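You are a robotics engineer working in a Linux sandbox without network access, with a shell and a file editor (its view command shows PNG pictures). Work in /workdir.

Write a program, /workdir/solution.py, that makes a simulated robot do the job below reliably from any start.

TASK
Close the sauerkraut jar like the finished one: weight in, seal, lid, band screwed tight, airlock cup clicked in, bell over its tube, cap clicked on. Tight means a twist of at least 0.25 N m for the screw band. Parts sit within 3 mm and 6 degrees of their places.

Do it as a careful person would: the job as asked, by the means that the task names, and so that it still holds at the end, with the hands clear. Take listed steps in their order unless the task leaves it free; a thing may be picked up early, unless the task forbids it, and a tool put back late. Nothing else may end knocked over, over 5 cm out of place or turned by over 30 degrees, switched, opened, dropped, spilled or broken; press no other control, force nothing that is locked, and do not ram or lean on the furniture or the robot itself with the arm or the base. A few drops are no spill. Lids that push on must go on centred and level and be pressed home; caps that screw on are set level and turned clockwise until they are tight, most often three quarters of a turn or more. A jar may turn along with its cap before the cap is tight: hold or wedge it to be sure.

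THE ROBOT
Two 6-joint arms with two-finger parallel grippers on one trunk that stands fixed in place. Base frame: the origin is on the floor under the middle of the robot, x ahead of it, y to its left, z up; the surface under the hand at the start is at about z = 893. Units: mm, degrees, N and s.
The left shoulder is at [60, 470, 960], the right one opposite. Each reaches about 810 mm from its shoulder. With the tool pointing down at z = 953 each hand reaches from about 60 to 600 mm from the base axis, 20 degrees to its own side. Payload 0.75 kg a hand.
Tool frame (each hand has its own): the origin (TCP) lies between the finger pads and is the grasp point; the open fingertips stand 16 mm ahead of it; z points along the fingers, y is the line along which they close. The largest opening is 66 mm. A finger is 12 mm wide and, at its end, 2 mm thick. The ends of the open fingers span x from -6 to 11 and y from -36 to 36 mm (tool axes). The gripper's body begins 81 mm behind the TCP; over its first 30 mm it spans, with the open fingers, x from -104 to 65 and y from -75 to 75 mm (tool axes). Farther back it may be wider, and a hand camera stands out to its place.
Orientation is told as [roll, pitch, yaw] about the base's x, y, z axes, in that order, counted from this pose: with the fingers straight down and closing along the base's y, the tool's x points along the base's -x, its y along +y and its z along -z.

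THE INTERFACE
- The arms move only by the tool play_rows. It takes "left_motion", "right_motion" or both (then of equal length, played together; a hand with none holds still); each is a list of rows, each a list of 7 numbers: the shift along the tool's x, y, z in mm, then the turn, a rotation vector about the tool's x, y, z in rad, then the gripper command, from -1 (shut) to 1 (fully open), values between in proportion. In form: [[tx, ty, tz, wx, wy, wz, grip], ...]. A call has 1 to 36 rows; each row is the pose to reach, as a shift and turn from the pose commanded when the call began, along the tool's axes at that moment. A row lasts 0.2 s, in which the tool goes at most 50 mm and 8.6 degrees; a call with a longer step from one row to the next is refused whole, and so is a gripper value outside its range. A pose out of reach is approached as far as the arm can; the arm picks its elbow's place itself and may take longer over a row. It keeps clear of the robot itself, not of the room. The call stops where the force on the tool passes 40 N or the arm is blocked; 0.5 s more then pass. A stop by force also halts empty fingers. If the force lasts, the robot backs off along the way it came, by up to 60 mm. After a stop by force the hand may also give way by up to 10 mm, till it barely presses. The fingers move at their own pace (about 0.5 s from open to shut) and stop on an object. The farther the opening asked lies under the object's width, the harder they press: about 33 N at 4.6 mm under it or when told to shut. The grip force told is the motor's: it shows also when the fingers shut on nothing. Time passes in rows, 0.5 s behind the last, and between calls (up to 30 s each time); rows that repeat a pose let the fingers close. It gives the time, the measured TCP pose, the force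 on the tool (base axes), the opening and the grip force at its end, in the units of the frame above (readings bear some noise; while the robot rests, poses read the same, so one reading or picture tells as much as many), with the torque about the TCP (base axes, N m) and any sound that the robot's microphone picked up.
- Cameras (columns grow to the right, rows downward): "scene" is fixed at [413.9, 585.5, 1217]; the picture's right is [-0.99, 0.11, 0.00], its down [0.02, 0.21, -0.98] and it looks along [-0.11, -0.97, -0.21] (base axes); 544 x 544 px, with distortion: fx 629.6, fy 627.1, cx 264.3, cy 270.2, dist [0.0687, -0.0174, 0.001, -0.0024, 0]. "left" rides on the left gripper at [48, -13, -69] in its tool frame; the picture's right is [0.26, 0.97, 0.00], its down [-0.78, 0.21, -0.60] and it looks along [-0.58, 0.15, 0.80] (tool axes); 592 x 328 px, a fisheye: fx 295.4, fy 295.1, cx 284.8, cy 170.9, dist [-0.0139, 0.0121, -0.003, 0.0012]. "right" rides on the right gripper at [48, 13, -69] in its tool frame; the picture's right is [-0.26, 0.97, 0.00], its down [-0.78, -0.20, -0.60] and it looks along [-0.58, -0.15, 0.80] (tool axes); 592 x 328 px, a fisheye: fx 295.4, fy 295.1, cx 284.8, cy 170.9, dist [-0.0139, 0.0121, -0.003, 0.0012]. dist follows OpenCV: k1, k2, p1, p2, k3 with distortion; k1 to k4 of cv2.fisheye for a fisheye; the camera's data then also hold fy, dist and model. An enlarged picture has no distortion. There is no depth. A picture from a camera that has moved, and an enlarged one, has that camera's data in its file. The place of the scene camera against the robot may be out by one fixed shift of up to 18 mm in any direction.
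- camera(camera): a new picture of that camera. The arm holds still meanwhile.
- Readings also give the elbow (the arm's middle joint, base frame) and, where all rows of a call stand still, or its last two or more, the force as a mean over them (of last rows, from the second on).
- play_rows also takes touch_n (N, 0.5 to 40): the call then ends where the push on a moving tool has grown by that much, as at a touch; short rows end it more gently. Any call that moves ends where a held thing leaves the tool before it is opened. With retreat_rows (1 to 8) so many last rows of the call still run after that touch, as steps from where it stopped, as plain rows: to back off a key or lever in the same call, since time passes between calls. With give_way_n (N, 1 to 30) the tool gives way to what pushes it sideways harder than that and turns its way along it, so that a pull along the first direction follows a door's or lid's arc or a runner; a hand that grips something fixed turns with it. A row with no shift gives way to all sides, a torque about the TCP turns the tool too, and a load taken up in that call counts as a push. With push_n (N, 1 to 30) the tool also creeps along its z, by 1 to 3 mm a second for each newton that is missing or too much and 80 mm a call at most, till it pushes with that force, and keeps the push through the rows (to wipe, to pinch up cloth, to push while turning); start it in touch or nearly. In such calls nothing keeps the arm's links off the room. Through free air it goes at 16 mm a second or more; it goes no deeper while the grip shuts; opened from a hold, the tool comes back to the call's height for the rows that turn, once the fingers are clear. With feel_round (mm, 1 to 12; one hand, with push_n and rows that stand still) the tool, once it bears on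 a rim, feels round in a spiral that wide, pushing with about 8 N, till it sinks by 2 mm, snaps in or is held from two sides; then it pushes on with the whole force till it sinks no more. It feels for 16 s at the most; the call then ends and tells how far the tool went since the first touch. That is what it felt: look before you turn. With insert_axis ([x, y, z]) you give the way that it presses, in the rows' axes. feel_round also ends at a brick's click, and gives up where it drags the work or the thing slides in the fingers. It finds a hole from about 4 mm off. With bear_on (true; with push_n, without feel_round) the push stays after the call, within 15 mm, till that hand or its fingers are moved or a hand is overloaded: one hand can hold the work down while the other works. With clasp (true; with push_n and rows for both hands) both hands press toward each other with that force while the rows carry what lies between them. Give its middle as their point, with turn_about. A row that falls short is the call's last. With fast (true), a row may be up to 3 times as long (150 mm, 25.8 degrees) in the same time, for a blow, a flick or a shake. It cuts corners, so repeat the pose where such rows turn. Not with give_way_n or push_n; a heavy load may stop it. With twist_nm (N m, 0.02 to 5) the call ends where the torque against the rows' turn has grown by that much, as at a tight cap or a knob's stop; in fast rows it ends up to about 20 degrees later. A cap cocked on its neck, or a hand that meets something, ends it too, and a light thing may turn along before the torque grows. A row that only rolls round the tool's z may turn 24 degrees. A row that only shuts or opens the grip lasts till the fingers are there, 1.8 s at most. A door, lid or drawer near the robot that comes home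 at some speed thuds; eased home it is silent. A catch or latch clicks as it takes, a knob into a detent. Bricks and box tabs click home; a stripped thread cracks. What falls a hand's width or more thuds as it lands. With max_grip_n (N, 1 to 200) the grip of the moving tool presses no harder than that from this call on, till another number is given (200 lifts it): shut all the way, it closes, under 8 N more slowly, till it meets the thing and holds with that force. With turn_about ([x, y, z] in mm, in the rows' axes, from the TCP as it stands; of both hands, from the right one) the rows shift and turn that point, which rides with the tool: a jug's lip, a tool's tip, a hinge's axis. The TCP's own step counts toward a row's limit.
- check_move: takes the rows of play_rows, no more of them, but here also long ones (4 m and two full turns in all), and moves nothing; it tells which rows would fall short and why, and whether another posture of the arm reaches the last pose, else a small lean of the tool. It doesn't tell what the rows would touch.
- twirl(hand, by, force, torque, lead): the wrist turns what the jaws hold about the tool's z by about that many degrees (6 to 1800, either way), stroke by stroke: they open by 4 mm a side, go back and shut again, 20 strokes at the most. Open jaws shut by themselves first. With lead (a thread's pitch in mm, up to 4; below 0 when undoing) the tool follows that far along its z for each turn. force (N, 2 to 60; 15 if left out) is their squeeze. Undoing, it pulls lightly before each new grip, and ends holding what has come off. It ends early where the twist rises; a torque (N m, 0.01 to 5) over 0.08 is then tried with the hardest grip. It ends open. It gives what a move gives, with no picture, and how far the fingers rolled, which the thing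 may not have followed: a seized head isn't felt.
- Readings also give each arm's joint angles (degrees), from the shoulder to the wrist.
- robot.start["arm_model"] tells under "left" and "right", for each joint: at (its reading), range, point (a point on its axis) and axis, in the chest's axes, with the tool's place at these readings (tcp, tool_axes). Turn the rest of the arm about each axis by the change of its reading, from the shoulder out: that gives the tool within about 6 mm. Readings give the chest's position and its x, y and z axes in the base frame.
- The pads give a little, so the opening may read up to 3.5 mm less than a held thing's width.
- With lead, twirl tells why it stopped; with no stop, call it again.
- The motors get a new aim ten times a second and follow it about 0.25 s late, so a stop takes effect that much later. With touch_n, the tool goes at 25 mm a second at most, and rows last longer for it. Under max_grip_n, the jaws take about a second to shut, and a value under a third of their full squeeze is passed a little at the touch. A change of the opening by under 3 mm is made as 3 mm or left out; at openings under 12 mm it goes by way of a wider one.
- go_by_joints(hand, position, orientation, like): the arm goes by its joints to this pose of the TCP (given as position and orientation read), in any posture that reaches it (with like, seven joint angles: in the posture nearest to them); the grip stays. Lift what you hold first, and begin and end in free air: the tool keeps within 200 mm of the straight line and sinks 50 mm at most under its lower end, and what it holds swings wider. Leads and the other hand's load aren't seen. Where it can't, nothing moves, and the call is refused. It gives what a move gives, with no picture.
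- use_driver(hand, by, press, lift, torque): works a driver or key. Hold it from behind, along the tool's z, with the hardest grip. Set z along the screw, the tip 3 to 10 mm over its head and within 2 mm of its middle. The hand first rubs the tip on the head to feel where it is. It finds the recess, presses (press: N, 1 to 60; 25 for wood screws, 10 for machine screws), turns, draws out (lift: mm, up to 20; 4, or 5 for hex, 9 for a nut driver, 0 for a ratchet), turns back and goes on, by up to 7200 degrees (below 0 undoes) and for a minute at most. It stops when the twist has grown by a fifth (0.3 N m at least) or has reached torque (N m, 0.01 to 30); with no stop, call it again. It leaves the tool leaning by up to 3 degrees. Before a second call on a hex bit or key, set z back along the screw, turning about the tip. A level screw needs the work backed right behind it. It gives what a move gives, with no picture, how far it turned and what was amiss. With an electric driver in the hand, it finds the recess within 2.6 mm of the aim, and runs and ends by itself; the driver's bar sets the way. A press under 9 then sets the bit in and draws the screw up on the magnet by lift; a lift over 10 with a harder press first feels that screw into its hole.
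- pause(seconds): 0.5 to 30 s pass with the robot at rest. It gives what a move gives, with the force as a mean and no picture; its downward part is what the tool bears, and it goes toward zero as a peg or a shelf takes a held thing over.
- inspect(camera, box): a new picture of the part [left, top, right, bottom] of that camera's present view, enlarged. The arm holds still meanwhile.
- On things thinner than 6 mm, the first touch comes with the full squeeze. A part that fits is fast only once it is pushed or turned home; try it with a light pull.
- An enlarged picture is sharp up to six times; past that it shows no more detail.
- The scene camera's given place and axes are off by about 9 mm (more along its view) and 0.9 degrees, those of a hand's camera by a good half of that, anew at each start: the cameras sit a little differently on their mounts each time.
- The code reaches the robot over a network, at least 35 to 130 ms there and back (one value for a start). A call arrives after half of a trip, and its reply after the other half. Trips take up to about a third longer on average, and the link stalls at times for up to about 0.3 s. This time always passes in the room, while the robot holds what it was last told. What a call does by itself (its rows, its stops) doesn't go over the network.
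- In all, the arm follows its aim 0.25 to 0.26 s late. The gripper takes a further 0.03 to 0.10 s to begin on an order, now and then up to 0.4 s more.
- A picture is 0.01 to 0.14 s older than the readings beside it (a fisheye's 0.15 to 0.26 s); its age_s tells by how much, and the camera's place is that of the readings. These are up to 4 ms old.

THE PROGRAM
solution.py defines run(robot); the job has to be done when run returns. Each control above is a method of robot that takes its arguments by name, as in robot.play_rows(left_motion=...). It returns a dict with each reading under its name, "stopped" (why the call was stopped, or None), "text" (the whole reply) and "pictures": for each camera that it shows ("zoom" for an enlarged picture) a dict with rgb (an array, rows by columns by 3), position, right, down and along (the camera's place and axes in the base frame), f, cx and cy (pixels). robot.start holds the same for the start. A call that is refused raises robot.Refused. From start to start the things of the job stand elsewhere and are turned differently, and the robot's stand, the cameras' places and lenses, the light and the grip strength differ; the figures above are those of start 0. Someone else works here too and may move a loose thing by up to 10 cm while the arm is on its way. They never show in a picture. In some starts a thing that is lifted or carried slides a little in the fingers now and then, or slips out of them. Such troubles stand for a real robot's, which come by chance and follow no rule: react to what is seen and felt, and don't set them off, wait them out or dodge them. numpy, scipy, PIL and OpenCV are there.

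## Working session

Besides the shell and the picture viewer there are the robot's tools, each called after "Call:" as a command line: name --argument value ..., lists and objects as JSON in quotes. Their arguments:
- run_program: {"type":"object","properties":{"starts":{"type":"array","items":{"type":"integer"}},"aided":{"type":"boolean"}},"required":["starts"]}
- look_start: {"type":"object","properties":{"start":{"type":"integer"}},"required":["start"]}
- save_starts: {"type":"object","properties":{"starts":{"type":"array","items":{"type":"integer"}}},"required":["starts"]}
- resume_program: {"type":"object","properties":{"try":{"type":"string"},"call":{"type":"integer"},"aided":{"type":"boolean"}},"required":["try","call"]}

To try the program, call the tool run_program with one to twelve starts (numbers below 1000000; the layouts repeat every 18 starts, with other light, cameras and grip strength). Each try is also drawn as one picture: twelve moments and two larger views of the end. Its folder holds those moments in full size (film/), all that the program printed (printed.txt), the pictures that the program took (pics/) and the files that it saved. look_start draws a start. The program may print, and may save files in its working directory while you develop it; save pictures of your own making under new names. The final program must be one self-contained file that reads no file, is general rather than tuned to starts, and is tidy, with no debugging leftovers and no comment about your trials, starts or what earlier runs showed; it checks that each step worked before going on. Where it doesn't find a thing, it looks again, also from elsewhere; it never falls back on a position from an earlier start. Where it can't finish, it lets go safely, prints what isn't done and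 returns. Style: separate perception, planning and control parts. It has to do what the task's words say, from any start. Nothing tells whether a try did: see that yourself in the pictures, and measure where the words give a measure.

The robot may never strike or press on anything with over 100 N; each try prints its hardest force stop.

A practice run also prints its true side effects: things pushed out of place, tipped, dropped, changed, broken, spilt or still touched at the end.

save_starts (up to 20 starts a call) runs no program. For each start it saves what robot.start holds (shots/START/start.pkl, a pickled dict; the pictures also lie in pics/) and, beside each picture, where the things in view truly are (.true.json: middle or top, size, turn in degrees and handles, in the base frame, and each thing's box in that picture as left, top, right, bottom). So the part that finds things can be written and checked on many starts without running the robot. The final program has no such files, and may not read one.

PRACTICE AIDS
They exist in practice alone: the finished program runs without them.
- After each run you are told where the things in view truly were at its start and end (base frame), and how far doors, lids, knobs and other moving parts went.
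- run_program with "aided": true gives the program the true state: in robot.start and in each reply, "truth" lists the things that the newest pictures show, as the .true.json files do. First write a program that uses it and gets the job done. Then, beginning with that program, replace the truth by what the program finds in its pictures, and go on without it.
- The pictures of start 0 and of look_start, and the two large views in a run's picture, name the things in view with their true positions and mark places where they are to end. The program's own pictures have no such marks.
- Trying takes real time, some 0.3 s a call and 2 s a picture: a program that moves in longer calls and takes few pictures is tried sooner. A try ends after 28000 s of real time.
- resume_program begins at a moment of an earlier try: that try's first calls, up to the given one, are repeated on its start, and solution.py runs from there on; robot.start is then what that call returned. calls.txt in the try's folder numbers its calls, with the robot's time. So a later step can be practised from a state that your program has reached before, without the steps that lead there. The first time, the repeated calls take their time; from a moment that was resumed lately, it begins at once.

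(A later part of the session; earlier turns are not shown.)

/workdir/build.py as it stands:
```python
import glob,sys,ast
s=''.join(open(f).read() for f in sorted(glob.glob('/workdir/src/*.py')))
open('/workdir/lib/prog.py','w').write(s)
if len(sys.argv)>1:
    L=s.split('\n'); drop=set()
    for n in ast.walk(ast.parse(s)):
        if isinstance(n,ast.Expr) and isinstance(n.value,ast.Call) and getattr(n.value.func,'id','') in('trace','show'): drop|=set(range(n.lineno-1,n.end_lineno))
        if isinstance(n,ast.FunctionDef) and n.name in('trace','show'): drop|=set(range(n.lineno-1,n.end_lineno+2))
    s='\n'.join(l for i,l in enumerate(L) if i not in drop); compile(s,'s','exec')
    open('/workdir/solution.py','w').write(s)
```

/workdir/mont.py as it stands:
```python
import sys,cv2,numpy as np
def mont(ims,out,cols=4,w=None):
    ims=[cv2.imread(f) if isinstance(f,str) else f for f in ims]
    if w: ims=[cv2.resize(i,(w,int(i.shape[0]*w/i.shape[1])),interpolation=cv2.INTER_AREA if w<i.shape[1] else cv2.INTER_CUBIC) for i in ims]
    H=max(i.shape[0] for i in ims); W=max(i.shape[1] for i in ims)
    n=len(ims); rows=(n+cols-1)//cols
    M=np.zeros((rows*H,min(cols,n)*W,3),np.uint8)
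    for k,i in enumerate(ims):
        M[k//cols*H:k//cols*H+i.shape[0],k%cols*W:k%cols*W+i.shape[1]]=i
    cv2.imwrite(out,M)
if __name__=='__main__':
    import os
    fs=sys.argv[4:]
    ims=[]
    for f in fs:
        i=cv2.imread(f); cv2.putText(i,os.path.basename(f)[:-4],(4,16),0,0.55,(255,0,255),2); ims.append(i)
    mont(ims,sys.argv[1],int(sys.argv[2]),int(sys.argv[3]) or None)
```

View /workdir/runs/084_start160/film.png

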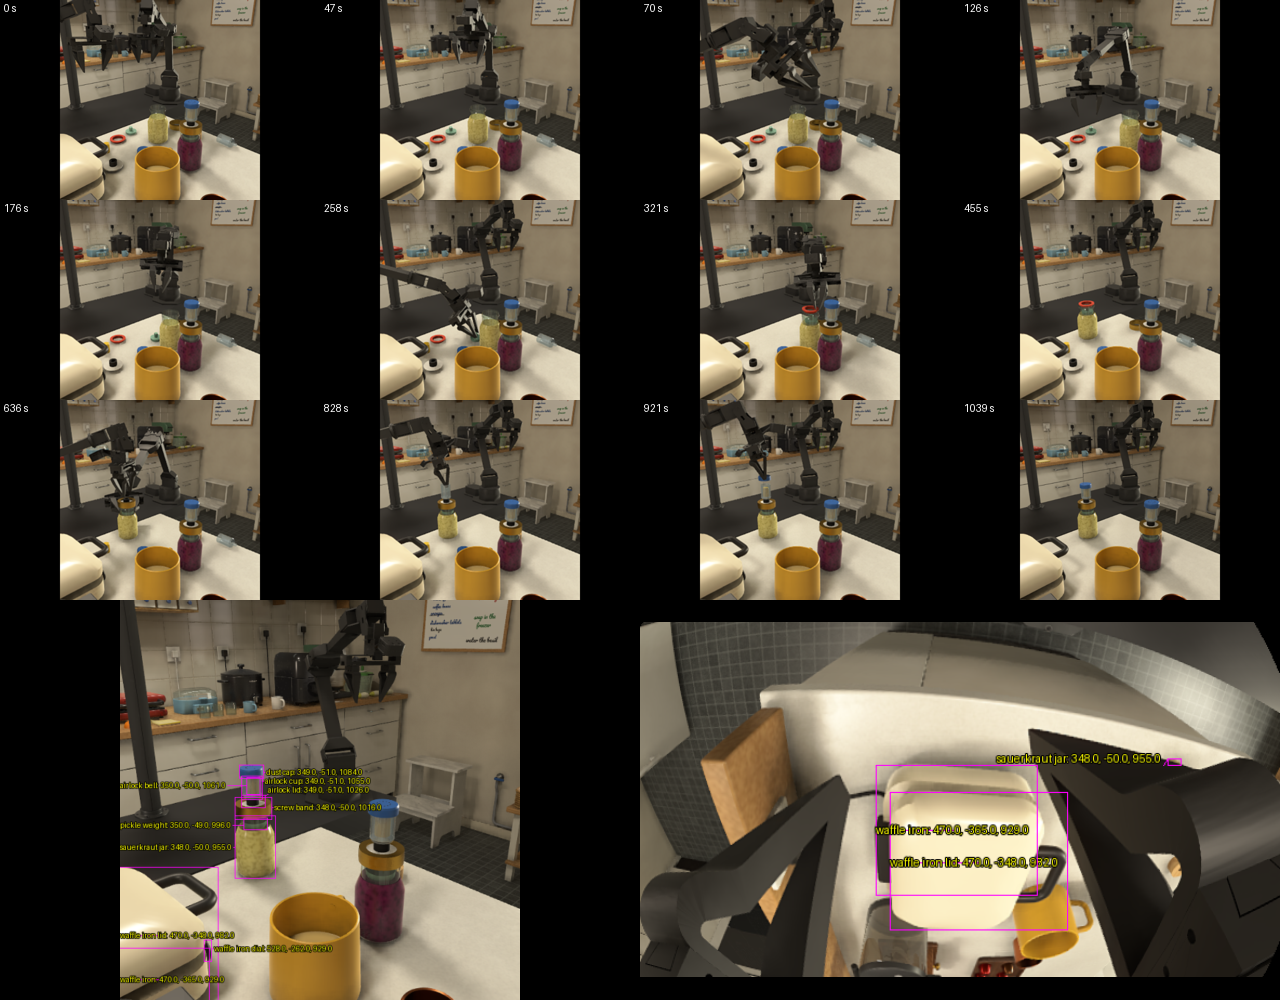

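View /workdir/runs/084_start164/film.png

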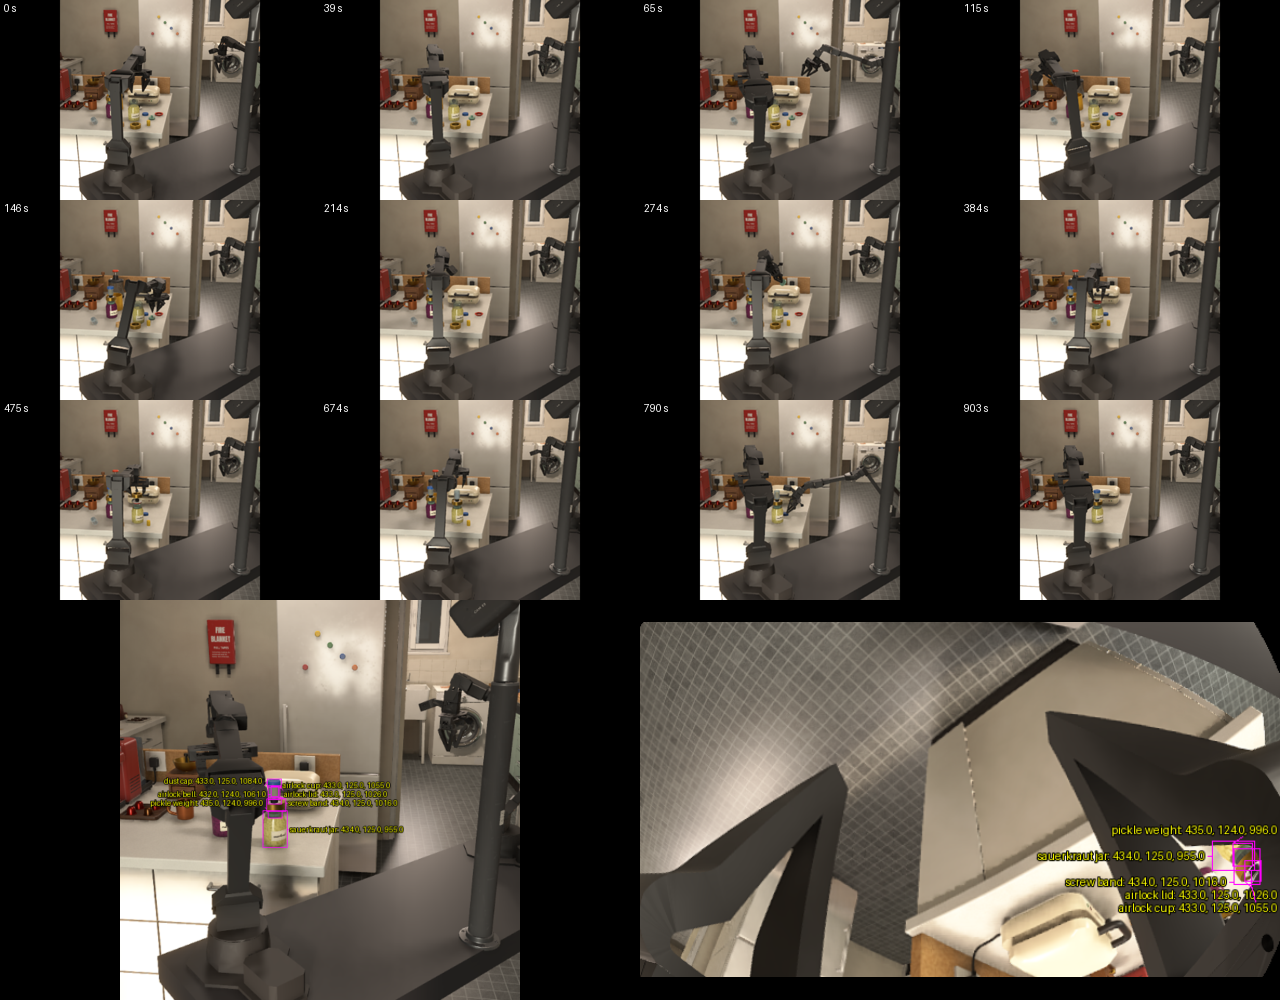

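```bash
cd /workdir && P=runs/084_start160/pics; python3 mont.py /tmp/m.png 6 250 $(for n in 111_zoom 113_zoom 127_zoom 129_zoom 131_zoom 132_left 134_zoom 136_zoom 137_zoom 138_left 147_zoom 150_zoom 155_zoom 158_zoom 159_zoom 160_left 162_left 166_right 168_zoom 170_zoom 171_zoom 175_zoom 176_zoom 179_left 182_right 185_zoom 188_zoom 190_zoom 200_zoom 202_zoom; do echo $P/$n.png; done); P=runs/084_start164/pics; python3 mont.py /tmp/m2.png 6 250 $(for n in 110_zoom 115_zoom 118_zoom 139_left 143_left 147_zoom 150_zoom 153_zoom 166_zoom 168_zoom 169_zoom 171_left 173_left 177_left 179_left 213_zoom 216_zoom 220_zoom; do echo $P/$n.png; done)
```

```text
(no output)
```

View /tmp/m.png

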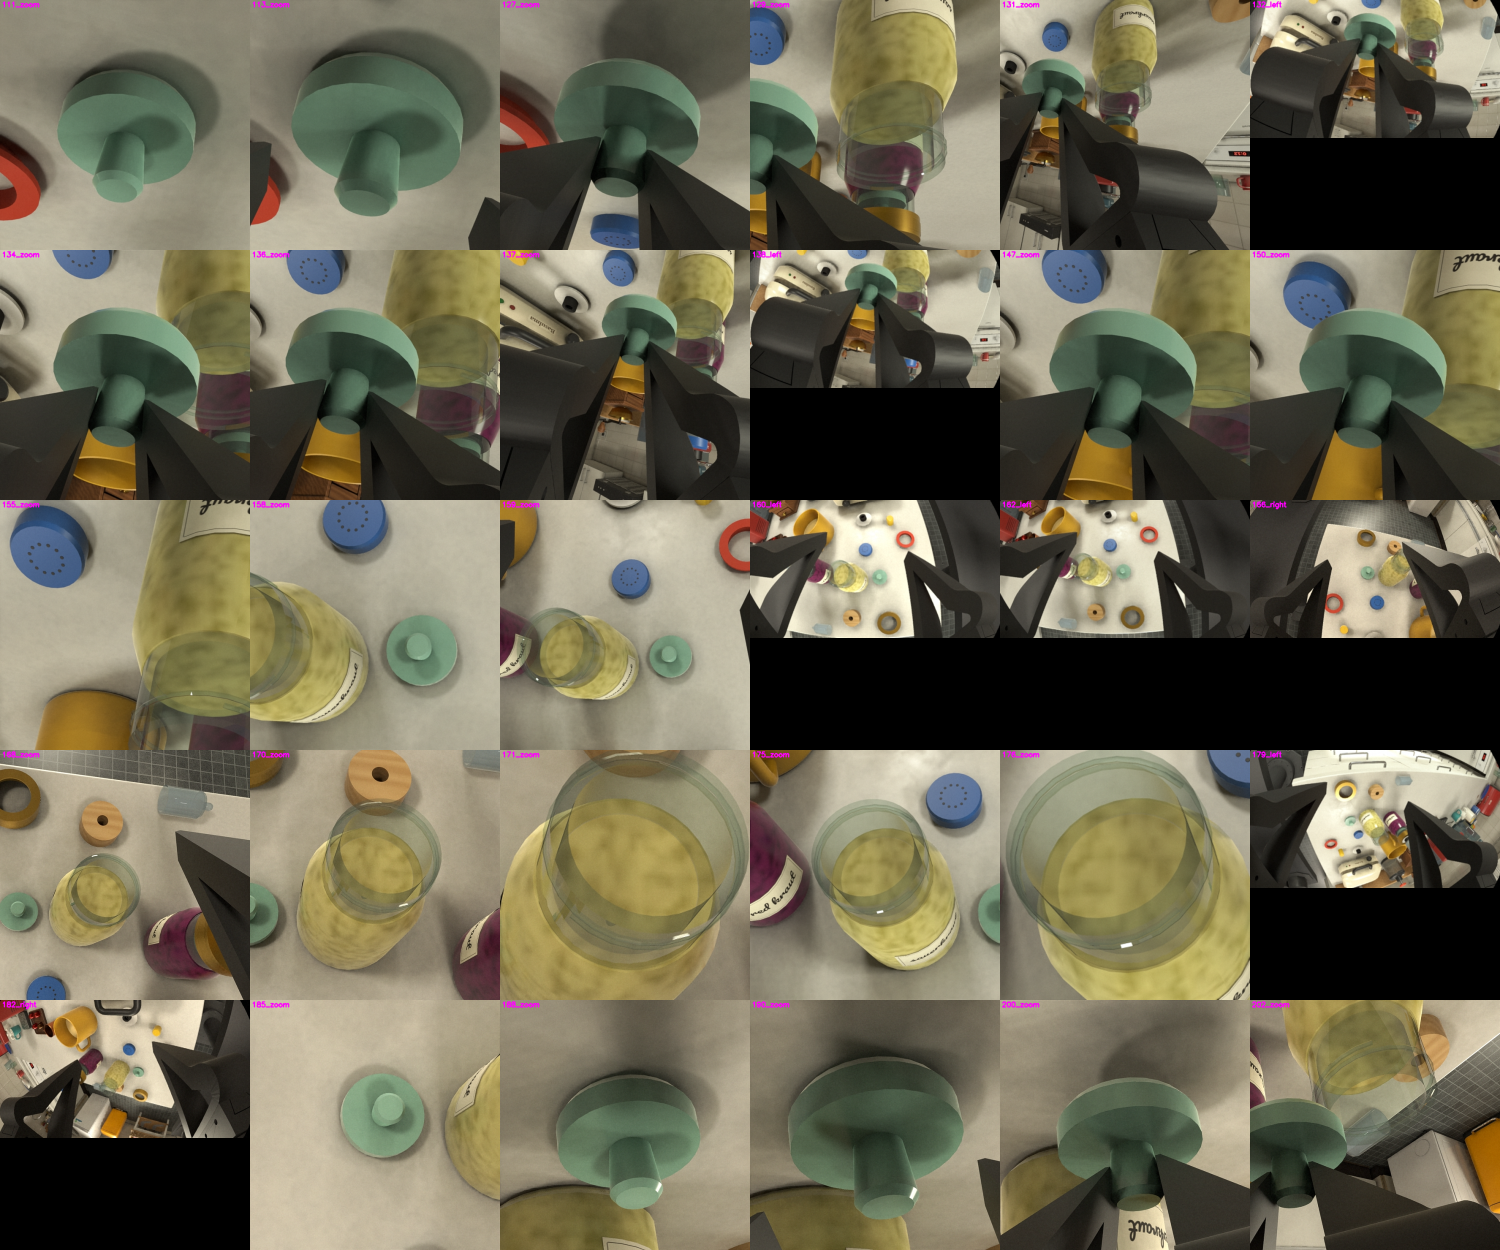

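View /tmp/m2.png

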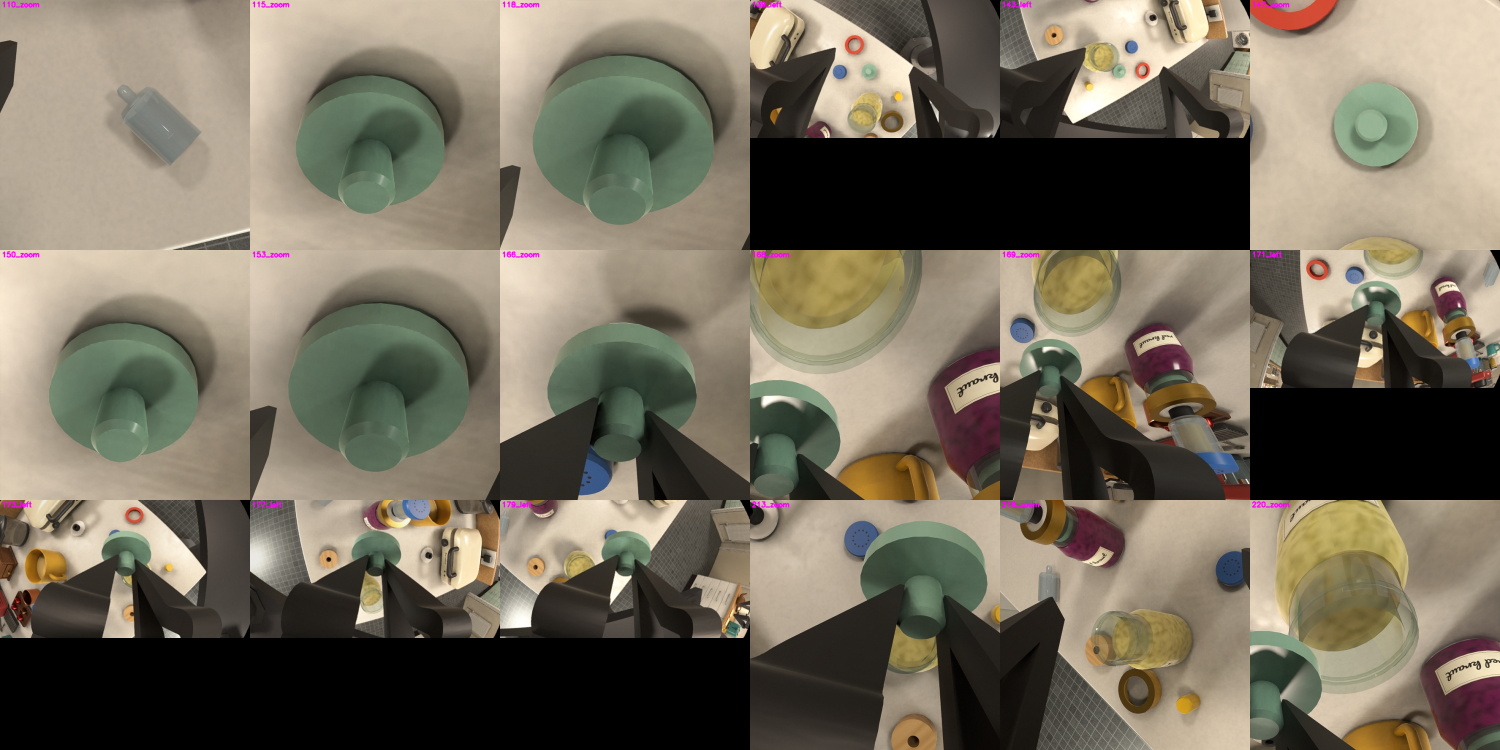

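```bash
cd /workdir && grep -h -B2 "presence" runs/0[4-7]*/out.txt | cut -c1-150 | awk '/presence/{print prev2; print prev; print; print ""} {prev2=prev; prev=$0}' | head -150; grep -l "presence" runs/0[4-7]*/out.txt | wc -l; ls runs/0[4-7]*/out.txt | wc -l
```

```text
[171] aim lid [-1.99  0.16 -1.42] tilt 1.24 sup 0.06 0.04 192 [0.66 0.92 1.02]
[172] aim lid [29.55  8.88 23.34] tilt 1.03 sup 0.29 0.24 67 [1.48 1.44 1.05]
[173] presence lid 0.14

[318] aim cup [ 1.43  2.33 -0.15] tilt 2.42 sup 0.41 0.47 176 [0.12 0.08 0.3 ]
[319] aim cup [ 1.59  2.47 -0.27] tilt 3.2 sup 0.44 0.49 103 [0.24 0.18 0.6 ]
[320] presence cup 0.98

[327] aim jar [0. 0. 0.] tilt 0.0 sup 0.0 0.0 0 [100. 100. 100.]
[328] aim jar [0. 0. 0.] tilt 0.0 sup 0.0 0.0 0 [100. 100. 100.]
[329] presence jar 1.0

[164] aim jar [ 0.66 -1.4  -0.12] tilt 1.98 sup 0.34 0.48 133 [0.1  0.06 0.29]
[165] aim jar [ 0.86 -1.71 -2.47] tilt 1.37 sup 0.35 0.51 92 [0.15 0.11 0.43]
[166] presence jar 0.62

[168] aim jar [ 0.35 -0.46 -0.27] tilt 0.67 sup 0.23 0.46 195 [0.07 0.06 0.16]
[169] aim jar [ 0.01 -0.03  0.38] tilt 0.5 sup 0.31 0.5 138 [0.11 0.08 0.27]
[170] presence jar 0.63

[299] aim jar [-2.33  1.08 -0.68] tilt 0.45 sup 0.08 0.31 187 [0.2  0.19 0.44]
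[300] aim jar [-2.55  1.27 -1.37] tilt 0.37 sup 0.07 0.3 136 [0.29 0.28 0.68]
[301] presence jar 0.26

[97] aim weight [-0.88 -0.59 -0.3 ] tilt 0.03 sup 0.0 0.0 179 [2.93 2.21 4.47]
[98] aim weight [12.9  20.    7.96] tilt 0.14 sup 0.01 0.01 115 [5.52 1.12 6.8 ]
[99] presence weight 0.09

[233] aim jar [1.29 0.18 0.97] tilt 0.29 sup 0.42 0.43 216 [0.08 0.19 0.13]
[234] aim jar [1.07 0.99 0.64] tilt 0.97 sup 0.47 0.52 129 [0.15 0.36 0.29]
[235] presence jar 0.76

[246] aim jar [-0.2   1.25 -0.  ] tilt 1.14 sup 0.38 0.4 218 [0.07 0.18 0.14]
[247] aim jar [-0.1   0.8   0.18] tilt 1.16 sup 0.47 0.51 128 [0.14 0.37 0.29]
[248] presence jar 0.79

[345] aim jar [0. 0. 0.] tilt 0.0 sup 0.0 0.0 0 [100. 100. 100.]
[346] aim jar [15.32 12.18 11.5 ] tilt 0.12 sup 0.29 0.26 50 [1.23 1.98 0.54]
[347] presence jar 1.0

[212] aim jar [-2.02  0.2  -1.15] tilt 1.61 sup 0.4 0.42 216 [0.21 0.09 0.18]
[213] aim jar [-2.99 -0.39 -2.06] tilt 0.86 sup 0.42 0.49 128 [0.42 0.17 0.31]
[214] presence jar 0.76

[217] aim jar [ 0.75 -1.19  1.17] tilt 0.2 sup 0.35 0.47 207 [0.1  0.18 0.12]
[218] aim jar [ 0.95 -1.7   1.41] tilt 0.32 sup 0.42 0.5 118 [0.25 0.4  0.28]
[219] presence jar 0.81

[233] aim jar [-0.08  0.44  0.51] tilt 1.5 sup 0.3 0.42 211 [0.09 0.17 0.13]
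[234] aim jar [0.2  0.01 0.53] tilt 1.19 sup 0.43 0.49 119 [0.2  0.36 0.27]
[235] presence jar 0.82

[125] aim seal [-0.08  0.18  0.02] tilt 0.07 sup 0.01 0.01 253 [1.28 0.81 1.98]
[126] aim seal [28.25 10.26 18.05] tilt 0.13 sup 0.05 0.03 45 [5.11 3.56 6.63]
[127] presence seal 0.07

[236] aim jar [-0.65  0.52  0.07] tilt 1.43 sup 0.43 0.49 219 [0.17 0.06 0.13]
[237] aim jar [-0.39  0.47  0.12] tilt 1.23 sup 0.47 0.52 123 [0.42 0.15 0.3 ]
[238] presence jar 0.79

[253] aim jar [-0.65 -0.24  0.72] tilt 0.95 sup 0.36 0.43 211 [0.17 0.07 0.15]
[254] aim jar [-0.54 -0.25  0.8 ] tilt 0.9 sup 0.39 0.48 124 [0.38 0.17 0.34]
[255] presence jar 0.82

[269] aim jar [ 0.13 -0.13 -0.99] tilt 0.83 sup 0.35 0.44 214 [0.15 0.08 0.14]
[270] aim jar [ 0.14 -0.16 -0.96] tilt 0.83 sup 0.37 0.5 119 [0.35 0.19 0.32]
[271] presence jar 0.81

[371] aim jar [0. 0. 0.] tilt 0.0 sup 0.0 0.0 0 [100. 100. 100.]
[372] aim jar [0. 0. 0.] tilt 0.0 sup 0.0 0.0 0 [100. 100. 100.]
[373] presence jar 1.0

[261] aim jar [ 0.69  2.3  -0.77] tilt 0.64 sup 0.32 0.33 217 [0.11 0.17 0.12]
[262] aim jar [ 0.39  1.86 -0.52] tilt 0.63 sup 0.38 0.39 123 [0.24 0.39 0.28]
[263] presence jar 0.81

[274] aim jar [ 0.03  2.36 -1.41] tilt 0.77 sup 0.28 0.33 217 [0.1  0.17 0.13]
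[275] aim jar [ 0.94 -1.1  -0.73] tilt 0.35 sup 0.48 0.39 123 [0.26 0.43 0.32]
[276] presence jar 0.8

[237] aim lid [-1.84 -0.55  0.55] tilt 3.47 sup 0.14 0.22 197 [0.85 0.83 0.36]
[238] aim lid [28.68 12.07 25.05] tilt 2.69 sup 0.25 0.31 96 [2.25 1.44 0.47]
[239] presence lid 0.36

[233] aim band [-1.69 -2.73  3.09] tilt 0.45 sup 0.02 0.04 289 [1.26 2.67 2.33]
[234] aim band [  5.   -25.8   22.66] tilt 1.85 sup 0.13 0.16 149 [0.38 4.58 2.78]
[235] presence band 0.06

[81] aim weight [ 0.06 -1.7  -0.66] tilt 0.17 sup 0.01 0.01 178 [2.04 0.95 2.86]
[82] aim weight [-25.3   16.77  -9.16] tilt 1.27 sup 0.04 0.07 102 [1.82 1.82 4.29]
[83] presence weight 0.09

[208] aim lid [-1.86 -3.92  1.45] tilt 0.11 sup 0.11 0.09 181 [0.3  1.24 1.39]
[209] aim lid [-0.98  2.93 -1.21] tilt 0.32 sup 0.16 0.14 112 [0.49 1.82 2.3 ]
[210] presence lid 0.18

[199] aim lid [1.86 1.69 2.42] tilt 0.51 sup 0.01 0.01 175 [3.42 0.87 2.44]
[200] aim lid [2.13 1.03 2.5 ] tilt 0.28 sup 0.02 0.02 109 [5.72 1.55 4.05]
[201] presence lid 0.2

[345] aim jar [ 0.81 -0.22  1.61] tilt 0.01 sup 0.24 0.24 12 [1.65 2.73 1.09]
[346] aim jar [0. 0. 0.] tilt 0.0 sup 0.0 0.0 0 [100. 100. 100.]
[347] presence jar 1.0

[354] aim jar [-0.04  0.61 -0.16] tilt 0.33 sup 0.95 0.88 19 [2.59 0.75 0.76]
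[355] aim jar [ 0.19  0.7  -0.28] tilt 0.14 sup 1.0 0.94 13 [12.92  3.44  3.74]
[356] presence jar 1.0

[375] aim jar [0. 0. 0.] tilt 0.0 sup 0.0 0.0 0 [100. 100. 100.]
[376] aim jar [0. 0. 0.] tilt 0.0 sup 0.0 0.0 0 [100. 100. 100.]
[377] presence jar 1.0

[450] aim cap [ 0.65 -1.26  0.9 ] tilt 0.11 sup 0.01 0.0 184 [5.   1.2  2.51]
[451] aim cap [-13.89  21.71 -15.97] tilt 0.38 sup 0.05 0.07 95 [6.91 2.58 4.6 ]
[452] presence cap 0.11

[365] aim cup [ 7.95  6.17 -0.31] tilt 0.28 sup 0.25 0.24 177 [0.34 0.18 0.57]
[366] aim cup [14.57  8.55 -0.56] tilt 1.67 sup 0.24 0.29 104 [0.54 0.29 0.96]
[367] presence cup 0.89

[369] aim cup [-3.37  2.61  0.49] tilt 0.83 sup 0.3 0.23 224 [0.2  0.12 0.3 ]
[370] aim cup [-49.15   5.46   0.01] tilt 4.65 sup 0.24 0.35 45 [1.5  0.72 1.18]
[371] presence cup 0.86

[390] aim cup [-1.87  0.77  0.38] tilt 1.29 sup 0.24 0.22 173 [0.32 0.2  0.54]
[391] aim cup [-3.61  1.79 -0.13] tilt 1.94 sup 0.34 0.27 96 [0.57 0.31 0.97]
[392] presence cup 0.9

[394] aim cup [-2.7   2.63  0.34] tilt 1.01 sup 0.23 0.23 224 [0.2  0.13 0.32]
[395] aim cup [-4.72 -0.12  0.48] tilt 1.11 sup 0.33 0.28 102 [0.58 0.37 0.75]
[396] presence cup 0.86

[409] aim cup [ 8.63  6.36 -0.8 ] tilt 0.59 sup 0.24 0.24 177 [0.31 0.18 0.54]
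[410] aim cup [-2.08  0.47  0.09] tilt 1.28 sup 0.24 0.27 94 [0.63 0.36 0.91]
[411] presence cup 0.76

[413] aim cup [-3.59  2.75  0.56] tilt 0.1 sup 0.34 0.23 224 [0.2  0.13 0.29]
[414] aim cup [-48.17   6.42  -0.03] tilt 6.27 sup 0.29 0.34 46 [1.6  0.74 1.21]
[415] presence cup 0.73

[427] aim cup [ 6.11  6.33 -0.76] tilt 1.11 sup 0.23 0.23 177 [0.32 0.18 0.54]
[428] aim cup [-4.58 -1.37  0.07] tilt 3.41 sup 0.3 0.28 93 [0.7  0.47 0.97]
[429] presence cup 0.9

[431] aim cup [-3.41  2.7   1.05] tilt 2.54 sup 0.25 0.24 226 [0.21 0.11 0.31]
[432] aim cup [-5.37  1.15 -0.17] tilt 2.27 sup 0.29 0.28 102 [0.62 0.37 0.74]
[433] presence cup 0.86

[444] aim cup [ 9.07  4.86 -0.38] tilt 0.94 sup 0.24 0.23 178 [0.31 0.18 0.54]
[445] aim cup [5.28 3.69 0.06] tilt 0.63 sup 0.32 0.26 99 [0.64 0.35 0.98]
32
70
```

```bash
cd /workdir && grep -n "    def \|^class \|^def " src/c_perception.py | sed -n 1,120p | tr '\n' ';' | cut -c1-5200; echo; grep -n "def measure" -A16 src/c_perception.py; grep -n "def acquire" -A32 src/c_perception.py; cat dev.sh
```

```text
5:class View:;8:    def __init__(self, picture, pose, white=1.0):;16:    def project(self, points):;20:    def rays(self, pixels):;24:    def inside(self, pixels, margin=0):;27:    def sample(self, image, pixels):;31:    def cast(self):;43:    def likeness(self, colour):;59:    def washed_out(self, pixels, normals):;65:class WideView(View):;68:    def __init__(self, picture, pose, white=1.0):;72:    def project(self, points):;75:    def rays(self, pixels):;83:    def shown(self):;87:    def read(self, image, points):;92:    def covered(self, things, grow):;102:def fisheye_gain(angle, dist):;107:def fisheye_pixels(points, f, centre, dist):;113:def within(x, low, high, soft):;117:class Blocks:;120:    def __init__(self, pose, blocks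):;123:    def contains(self, points):;126:    def depth(self, origins, directions, clear=False):;136:def nearest(things, eye, directions, clear=False):;141:class Outline:;144:    def __init__(self, view, body, others, spacing=7):;165:def edge_peaks(view, pixels, normals, reach, faint=0.035):;180:def likeliest(offsets, trust):;188:def find_edges(view, outline, reach):;201:def offset_rates(view, points, normals):;208:def robust_step(rates, offsets, trust, reach, prior, back):;218:class Fit(Body):;222:    def good(self, support=0.45):;227:class Doubt:;230:    def __init__(self, shift, tilt, axes=np.eye(3)):;234:    def weights(self, sideways):;238:def refine(view, guess, doubt, others=(), start=None, reaches=(16, 12, 8, 6, 4, 3, 3)):;260:def best_fit(view, guess, doubt, others=(), start=None, thorough=False):;274:def acquire(view, guess, others=(), within_mm=25.0, scales=(0.88, 0.94, 1, 1.06, 1.13)):;282:    def grid(margin):;307:def find_among(view, guesses, doubt, others, within_mm):;314:def find_load(view, trust):;335:def apart(a, b):;340:def seated(name, fit, jar):;346:def find_afar(view, body):;352:def sway(view, before):;359:def presence(view, body, others):;369:def plan_view(views, images, cells, height, blank):;377:def contrast(image, inner, outer):;382:def find_table_edges(views, cells, table):;390:def likely_places(views, name, cells, table):;402:def find_waffle_iron(views, cells, table):;419:def map_table(views, cells, heights, table, known):;437:def fit_mount(shots, mount):;446:    def outline(view, opening, pose):;453:    def darker_inside(view, pixels, normals, distance):;477:class Camera:;480:    def __init__(self, start, hand, kinematics):;489:    def offsets(self):;494:    def mount(self):;497:    def white(self):;500:    def pixels(self, tool, points):;505: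    def box(self, tool, points):;514:    def share_in_sight(self, tool, points, hiders):;520:    def view(self, picture, opening, load, kind=View):;526:    def locate(self, view):;533:class Calibration:;537:    def __init__(self, cameras, table):;541:    def new_mark(self, point, height, height_sd):;547:    def add(self, mark, view, fit, upright=True):;555:    def solve(self, rounds=1):;586:class Scene:;589:    def __init__(self, cameras, table):;595:    def table(self):;598:    def forget(self, name):;602:    def jar_shapes(self, without=None):;607:    def add_to_jar(self, name, height):;613:    def take_from_jar(self, name):;617:    def reshape_jar(self):;622:    def perched(self, body):;626:    def leeway(self, camera):;630:    def hiders(self, view, name, near):;639:    def in_sight(self, view, name, body):;645:    def overhang(self, point):;649:    def candidates(self, views, name, cells):;655:    def measure(self, view, name, guess, spread):;665:    def find_on_jar(self, view, name, jar):;679:    def identify(self, view, name, place):;689:    def lying_guesses(self, view, name, place):;697:    def on_table(self, view, fit):;703:    def record(self, name, view, fit):;718:    def local(self, body, view, fit):;

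655:    def measure(self, view, name, guess, spread):
656-        """Fit a thing that is within spread (mm) of a guess."""
657-        others, scales = self.hiders(view, name, guess), (1,) if name == "cup" else (0.88, 0.94, 1, 1.06, 1.13)
658-        starts = [guess] + ([acquire(view, guess, others, spread, scales)[1]] if spread > 3 else [])
659-        doubt = Doubt((spread, spread, 1.5), (1, 1, 8)) if guess.lies() else Doubt(spread, 1.5 if name == "jar" else 4)
660-        fit = max((best_fit(view, guess, doubt, others, start, thorough=name == "cup") for start in starts),
661-                  key=lambda entry: entry.score)
662-        show(view, fit, others, name)
663-        return fit
664-
665-    def find_on_jar(self, view, name, jar):
666-        """Fit a part that should lie in its place on the jar, but may have come to rest higher or askew."""
667-        seat = jar.point(self.fitted.get(name, RESTS[name]))
668-        fit = self.measure(view, name, Body(SUNK_BELL if name == "bell" else SHAPES[name], seat), 3)
669-        if not fit.good(0.6):
670-            raised = Body(SHAPES[name], seat + 5 * UP)
671-            guesses = [raised] + [raised.turned(spin(level(heading), tilt)) for tilt in (14, 28) for heading in range(0, 360, 45)]
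274:def acquire(view, guess, others=(), within_mm=25.0, scales=(0.88, 0.94, 1, 1.06, 1.13)):
275-    """Slide the body's silhouette over the picture to where its colours are; returns the match and the body there."""
276-    cell, eye = 6, view.pose.p
277-    count = view.size[0] // cell
278-    distance = np.linalg.norm(guess.middle() - eye)
279-    reach = int(np.ceil(within_mm * view.f / distance / cell))
280-    pad = min(reach, count // 3)
281-
282-    def grid(margin):
283-        return view.rays((np.mgrid[-margin:count + margin, -margin:count + margin].T.reshape(-1, 2) + 0.5) * cell - 0.5)
284-
285-    shown, rays = (nearest(others, eye, grid(0)) > distance).reshape(count, count), grid(pad)
286-    shifts = np.mgrid[-reach:reach + 1, -reach:reach + 1].T
287-    best = (-np.inf, guess)
288-    for scale in scales:
289-        body = Body(guess.shapes, guess.base + (scale - 1) * (guess.middle() - eye), guess.axis)
290-        colours, score = body.colours_seen(eye, rays), 0
291-        for colour in set(colours) - {"", "white", "glass"}:
292-            mask = (colours == colour).reshape(count + 2 * pad, -1).astype(np.float32)
293-            rim = cv2.dilate(mask, np.ones((7, 7))) - mask
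294-            fit = cv2.resize(view.likeness(colour)[:count * cell, :count * cell], (count, count),
295-                             interpolation=cv2.INTER_AREA)
296-            for evidence, template in ((2 * fit - 1, mask), (-fit, rim)):
297-                padded = np.pad(evidence * shown, reach + pad).astype(np.float32)
298-                score = score + cv2.matchTemplate(padded, template, cv2.TM_CCORR)
299-        score = score - 0.05 * np.abs(score).max() * (np.sum(shifts ** 2, -1) / reach ** 2 + ((scale - 1) / 0.15) ** 2)
300-        at = np.unravel_index(np.argmax(score), score.shape)
301-        if score[at] > best[0]:
302-            moved = eye + view.rays(view.project(body.middle()) + cell * shifts[at]) * distance * scale
303-            best = (score[at], Body(guess.shapes, body.base + moved - body.middle(), guess.axis))
304-    return best
305-
306-
#!/bin/bash
# dev.sh [ckpath first last] | dev.sh - first last
cd /workdir; python3 build.py
if [ -z "$1" ] || [ "$1" = "-" ]; then ck=None; else ck="'$1'"; fi
cat > solution.py <<EOT
import sys
sys.path.insert(0,'/workdir/lib')
from exp import main
def run(robot): main(robot,$ck,${2:-0},${3:-99})
EOT
```

```bash
cd /workdir && cp -r src src_ctx15a && ./dev.sh - 0 1 && cat lib/exp.py | head -70; grep -n "def plan_overlooks" -A22 src/d_planning.py; grep -n "def plan_lookout" -A22 src/d_planning.py; sed -n 630,654p src/c_perception.py; sed -n 697,730p src/c_perception.py
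```

```text
import prog
from truth import *
from rec import Rec
import os,traceback,time
def overlay(view,b,others=(),label=''):
    im=view.rgb[...,::-1].copy(); o=Outline(view,b,others)
    if len(o.points):
        off,tr=find_edges(view,o,3)
        for p,bd,f,t in zip(o.pixels,o.border,off,tr):
            c=((0,255,0) if bd else (255,255,0)) if abs(f)<1.5 and t>0.2 else (255,0,255)
            cv2.circle(im,(int(p[0]*16),int(p[1]*16)),24,c,-1,cv2.LINE_AA,4)
    cv2.putText(im,label,(4,30),0,1,(0,0,0),5);cv2.putText(im,label,(4,30),0,1,(255,255,255),2); return im
def hook(R):
    def trace(*a):
        if a[0]=='nudge': print(len(R.log)-1+R.base,*np.round(a[1:],3),file=open('nudges.txt','a'))
        elif a[0]!='caught': R.p(*a)
        elif not isinstance(a[1],Trouble): R.p(traceback.format_exc())
    prog.trace=trace; os.makedirs('ov',exist_ok=True)
    def show(view,b,others,label):
        n=len(R.log)-1+R.base
        cv2.imwrite('ov/%03d_%s.jpg'%(n,label.replace(' ','_')),overlay(view,b,others,'%d %s %.2f'%(n,label,b.support)),[1,80])
    prog.show=show
def truths(R,J,final=False):
    R.p('TIME',J.arms[0].reply['time_s'],J.arms[1].reply['time_s'],'wall',time.time()-R.t0,'cpu',time.process_time(),'table',J.scene.table)
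    if 'sauerkraut jar' not in R.truth: return
    for m,t in R.truth.items():
        n=NAMES.get(m)
        if n in J.bodies and (R.first or n=='jar'):
            b=J.bodies[n]; R.p('  ERR',n,(b.point(t['size'][2]/2)-t['centre']),b.axis,'tilt',t['tilt'])
    R.first=False
    tr(R,*(list(J.scene.fitted)[-1:] if not final else J.scene.fitted))
def checkpoint(R,J,tag):
    J.link.robot=None
    pickle.dump((J,len(R.log)-1+R.base,R.truth),open(f'ck_{tag}.pkl','wb'))
    J.link.robot=R
    R.p('CHECKPOINT',tag,len(R.log)-1+R.base)
def restore(robot,path):
    R=Rec(robot); J,R.base,R.truth=pickle.load(open('/workdir/runs/'+path,'rb')); hook(R); R.first=False
    J.link.robot=R
    J.scene.shapes['cap']=SHAPES['cap']; J.space.margin=Space.MARGIN; J.space.dead_ends=[]; J.scene.fallen=getattr(J.scene,'fallen',set()); J.scene.shapes['bell']=SHAPES['bell']
    if 'cap' in J.bodies: J.bodies['cap']=Body(SHAPES['cap'],J.bodies['cap'].base,J.bodies['cap'].axis)
    for a in J.arms:
        if not hasattr(a.kinematics,'limits'): a.kinematics.limits=prog.Kinematics(J.link.start,a.hand).limits
        old=a.pose; a.send([a.command]); g=old.gap(a.pose); R.p('restore gap',a.hand,g)
        if g[0]>4 or g[1]>2: a.command=a.kinematics.pose(a.angles-a.camera.offsets+a.slack.lead(np.zeros(6)))
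    return R,J
def tr(R,*names):
    inv={v:k for k,v in NAMES.items()}; j=R.truth['sauerkraut jar']
    for n in names:
        t=R.truth.get(inv[n])
        if t: R.p('  TRUE',n,np.array(t['centre'][:2])-(j['centre'][:2] if n!='jar' else 0.),'z',np.array(t['foot_top_z'])-893,'tilt',t['tilt'],'yaw',t['yaw'])
def odd(r): return [l for l in r['text'].split('\n') if not l.startswith(('left','right','chest','time_s'))]
def main(robot,ck=None,first=0,last=99,setup=None):
    if ck: R,J=restore(robot,ck)
    else: R=Rec(robot); hook(R); J=Job(R)
    prog.print=lambda *a:R.p('PRINT',*a)
    try:
        undone=[]
        if setup: setup(R,J)
        for k,step in list(enumerate(J.steps()))[first:last]:
            if not J.persist(*step): undone=[t for t,*_ in J.steps()[k:]]; break
            checkpoint(R,J,k+1); truths(R,J)
        J.clear_away(); R.p('UNDONE',undone); print('undone',undone); truths(R,J,True)
    except Exception:
        R.p(traceback.format_exc()); print(traceback.format_exc()[-600:])
    R.save()
193:def plan_overlooks(space, arms, place):
194-    """(arm, pose) for a few clear views of a place from high above, each from another side."""
195-    found, chosen = [], []
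196-    for arm, swing, lean, roll in itertools.product(arms, (-35, 0, 35), range(0, 61, 12), (-150, -90, 0, 90, 150)):
197-        axes = tool_axes(heading_of(place - arm.kinematics.shoulder) + swing, lean, roll)
198-        along, eye = axes @ arm.camera.mount.R[:, 2], axes @ arm.camera.mount.p
199-        if angle_between(along, -UP) < 55:
200-            pose = Pose(place - eye - along * (place[2] - eye[2] - OVERHEAD) / along[2], axes)
201-            sight_line = place + np.linspace(0.2, 1, 16)[:, None] * (pose.p + eye - place)
202-            cost = posture_cost(space, arm.kinematics, [pose], FULL_OPENING, ()) + 0.3 * angle_between(along, -UP)
203-            found.append((cost + max(25 - space.distance(sight_line), 0) + 0.01 * arm.pose.gap(pose)[0], arm, pose))
204-    for _, arm, pose in cheapest(found):
205-        if all(np.linalg.norm(pose.p - other.p) > 110 for _, other in chosen):
206-            chosen.append((arm, pose))
207-    return chosen
208-
209-
210-# ---------------------------------------------------------------- grasps
211-
212-class Hold:
213-    """How a part is taken: its width there, the squeeze (N), the places along its axis and the tool's leans.
214-
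215-    A hold aside from the axis takes a ring by its wall."""
315:def plan_lookout(space, arm, axes):
316-    """A pose near the one for setting the load on, from which the camera has a good view of the jar's top."""
317-    jar, found = space.bodies["jar"], []
318-    points = jar.upper_part().hull()
319-    points = points[points[:, 2] > jar.base[2] + jar.height - 30]
320-    above, sideways = load_pose(arm.load, axes, jar.point(jar.height + 24)), unit(axes[:, 1] * (1, 1, 0))
321-    for pitch, back, aside in itertools.product((0, 15, 30), (0, 30, 60), (0, -36, 36)):
322-        pose = above.turned(spin(sideways, pitch), above.apply(arm.load.base))
323-        pose = pose.shifted(back * np.cross(UP, sideways) + aside * sideways)
324-        hiders = [Blocks(pose, both_fingers(FINGER_BLOCK, arm.width)), arm.load.carried(pose)]
325-        cost = 40 * max(0.8 - arm.camera.share_in_sight(pose, points, hiders), 0) + 0.12 * pitch + 0.05 * (back + abs(aside))
326-        found.append((cost + posture_cost(space, arm.kinematics, [pose], arm.width, (), arm.load), pose))
327-    return next((pose for _, pose in cheapest(found)), above)
328-
329-
330-def release_height(jar, load, axes, opening, name):
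331-    """The lowest height of a load's foot at which the opened fingers are still clear of the jar."""
332-    fingers, height = np.concatenate(both_fingers(FINGER_POINTS, opening)), jar.height + 2
333-    lowest = RESTS[name] + DROPS.get(name, 0) + 1
334-    while height > lowest and jar.distance(load_pose(load, axes, jar.point(height - 0.5)).apply(fingers)).min() > 1.5:
335-        height -= 0.5
336-    return height
337-
    def hiders(self, view, name, near):
        """What may hide a thing at a place from a view."""
        eye, things = view.pose.p, [view.fingers] + ([view.load.carried(view.tool).opaque()] if view.load else [])
        for other, body in self.bodies.items():
            aside = np.linalg.norm(np.cross(body.middle() - eye, unit(near.middle() - eye)))
            if other != name and aside < body.radius + near.radius + (body.height + near.height) / 2 + 10:
                things.append(Body(self.jar_shapes(name), body.base) if other == "jar" else body)
        return things

    def in_sight(self, view, name, body):
        """Whether a wide view shows a body near its middle, with nothing known in front of it."""
        pixel, ray = view.project(body.pivot()), body.pivot() - view.pose.p
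        return bool(view.inside(pixel, 18) and abs(pixel[0] - view.size[0] / 2) < 0.62 * view.size[1]
                    and nearest(self.hiders(view, name, body), view.pose.p, unit(ray)[None])[0] > np.linalg.norm(ray) < 520)

    def overhang(self, point):
        """How far (mm) beyond the table's edge a point lies."""
        return np.max(self.edges @ np.r_[point[:2], 1], initial=0.0)

    def candidates(self, views, name, cells):
        """The likely places of a thing that are not taken by another; those beyond the table's edge come last."""
        return sorted((place for place in likely_places(views, name, cells, self.table)
                       if all(np.linalg.norm((place - body.middle())[:2]) > body.radius + 8 for body in self.bodies.values())),
                      key=self.overhang)

    def on_table(self, view, fit):
        """Whether a fit is good and has its thing resting on the table."""
        lowest = fit.middle()[2] - fit.radius if fit.lies() else fit.lower_end()[2]
        return (fit.good(0.55 if fit.shapes[0].clear else 0.6) and abs(lowest - self.table) < self.leeway(view.camera)
                and self.overhang(fit.middle()) < 12)

    def record(self, name, view, fit):
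        """Take in a sighting. A thing on the table serves as a landmark; once it has been moved, as a new one."""
        if self.perched(fit):
            self.bodies[name] = Body(self.shapes[name], fit.base, fit.axis)
            return
        body = Body(self.shapes[name], fit.base, fit.axis).placed(fit.pivot(), fit.resting_axis())
        if name not in self.marks or np.linalg.norm(self.bodies[name].pivot() - fit.pivot()) > 1.2 * self.leeway(view.camera) - 6:
            height = body.radius if body.lies() else (body.pivot() - body.lower_end())[2]
            self.marks[name] = self.calibration.new_mark(fit.pivot(), height, 1.0 if name == "jar" else 0.3)
        self.bodies[name] = body
        self.calibration.add(self.marks[name], view, fit, not body.lies())
        self.calibration.solve(2)
        for other, mark in self.marks.items():
            self.bodies[other] = self.bodies[other].placed(self.calibration.marks[mark], self.bodies[other].axis)

    def local(self, body, view, fit):
        """A body as it lies for the arm in the posture of this view, which counts most nearby."""
        before = view.pose
        pivot = (view.camera.locate(view).pose @ before.inverse()).apply(fit.pivot())
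        gain = np.linalg.inv(1.05 * np.eye(3) + 2 * fit.cov[:3, :3])
        return body.placed(body.pivot() + gain @ (pivot - body.pivot()), body.axis)
```

Call:
run_program --starts '[160]' --aided true

```text
start 160: the program ran to its end; ended at 117 s after 93 calls; force stops 0; side effects: none; picture: runs/085_start160/film.png
truly, at the start (base frame, mm): sauerkraut jar middle [450.0, 5.0, 955.0], turned -135.0 degrees; pickle weight middle [344.0, -33.0, 906.0], turned 85.0 degrees; jar seal middle [358.0, -101.0, 898.0], turned 177.0 degrees; airlock lid middle [477.0, -196.0, 904.0], turned -69.0 degrees; airlock bell middle [393.0, -167.0, 908.0], turned -29.0 degrees; screw band middle [430.0, 129.0, 902.0], turned 180.0 degrees; airlock cup middle [640.0, 147.0, 910.0], turned 88.0 degrees; dust cap middle [478.0, -85.0, 899.0], turned -171.0 degrees; waffle iron lid middle [470.0, -348.0, 982.0], turned to -0.0 degrees (shut 0.0, open 100.0); airlock stand middle [532.0, 110.0, 903.0], turned -180.0 degrees; waffle iron dial middle [528.0, -262.0, 929.0], turned to 0.0 degrees (shut 0.0, open 90.0); waffle iron middle [470.0, -365.0, 929.0], turned -180.0 degrees; finished kraut jar middle [620.0, -30.0, 992.0], turned -135.0 degrees; batter jug middle [634.0, -159.0, 943.0], turned 110.0 degrees
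truly, at the end (base frame, mm): sauerkraut jar middle [450.0, 5.0, 955.0], turned -135.0 degrees; pickle weight middle [344.0, -33.0, 906.0], turned 85.0 degrees; jar seal middle [358.0, -101.0, 898.0], turned 177.0 degrees; airlock lid middle [477.0, -196.0, 904.0], turned -69.0 degrees; airlock bell middle [393.0, -167.0, 908.0], turned -29.0 degrees; screw band middle [430.0, 129.0, 902.0], turned 180.0 degrees; airlock cup middle [640.0, 147.0, 910.0], turned 88.0 degrees; dust cap middle [478.0, -85.0, 899.0], turned -171.0 degrees; waffle iron lid middle [470.0, -348.0, 982.0], turned to -0.0 degrees (shut 0.0, open 100.0); waffle iron middle [470.0, -365.0, 929.0], turned -180.0 degrees; waffle iron dial middle [528.0, -262.0, 929.0], turned to 0.0 degrees (shut 0.0, open 90.0)
truly, parts that move: waffle iron lid turns from 0 (shut) to 100 (open) degrees: -0 at the start, -0 to -0 on the way, -0 at the end; waffle iron dial turns from 0 (shut) to 90 (open) degrees: 0 at the start, 0 to 0 on the way, 0 at the end; top baking drawer slides from 0 (shut) to 392 (open) mm: 0 at the start, 0 to 0 on the way, 0 at the end; vacuum pump knob slides from 0 (shut) to 26 (open) mm: -0 at the start, -0 to -0 on the way, -0 at the end; vacuum canister lid turns from 0 (shut) to 102 (open) degrees: -0 at the start, -0 to -0 on the way, -0 at the end; coffee mill crank turns from 0 (shut) to 360 (open) degrees: -0 at the start, -0 to -0 on the way, -0 at the end; vacuum release button slides from 0 (shut) to 3 (open) mm: -0 at the start, -0 to -0 on the way, -0 at the end
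undone []
```

```bash
cd /workdir && cp good_075.py solution.py; d=$(ls -d runs/*_start160 | tail -1); echo $d; grep -n "grasp weight" -A28 $d/out.txt | cut -c1-160
```

```text
runs/085_start160
```

```bash
cd /workdir && ./dev.sh - 0 2
```

```text
(no output)
```

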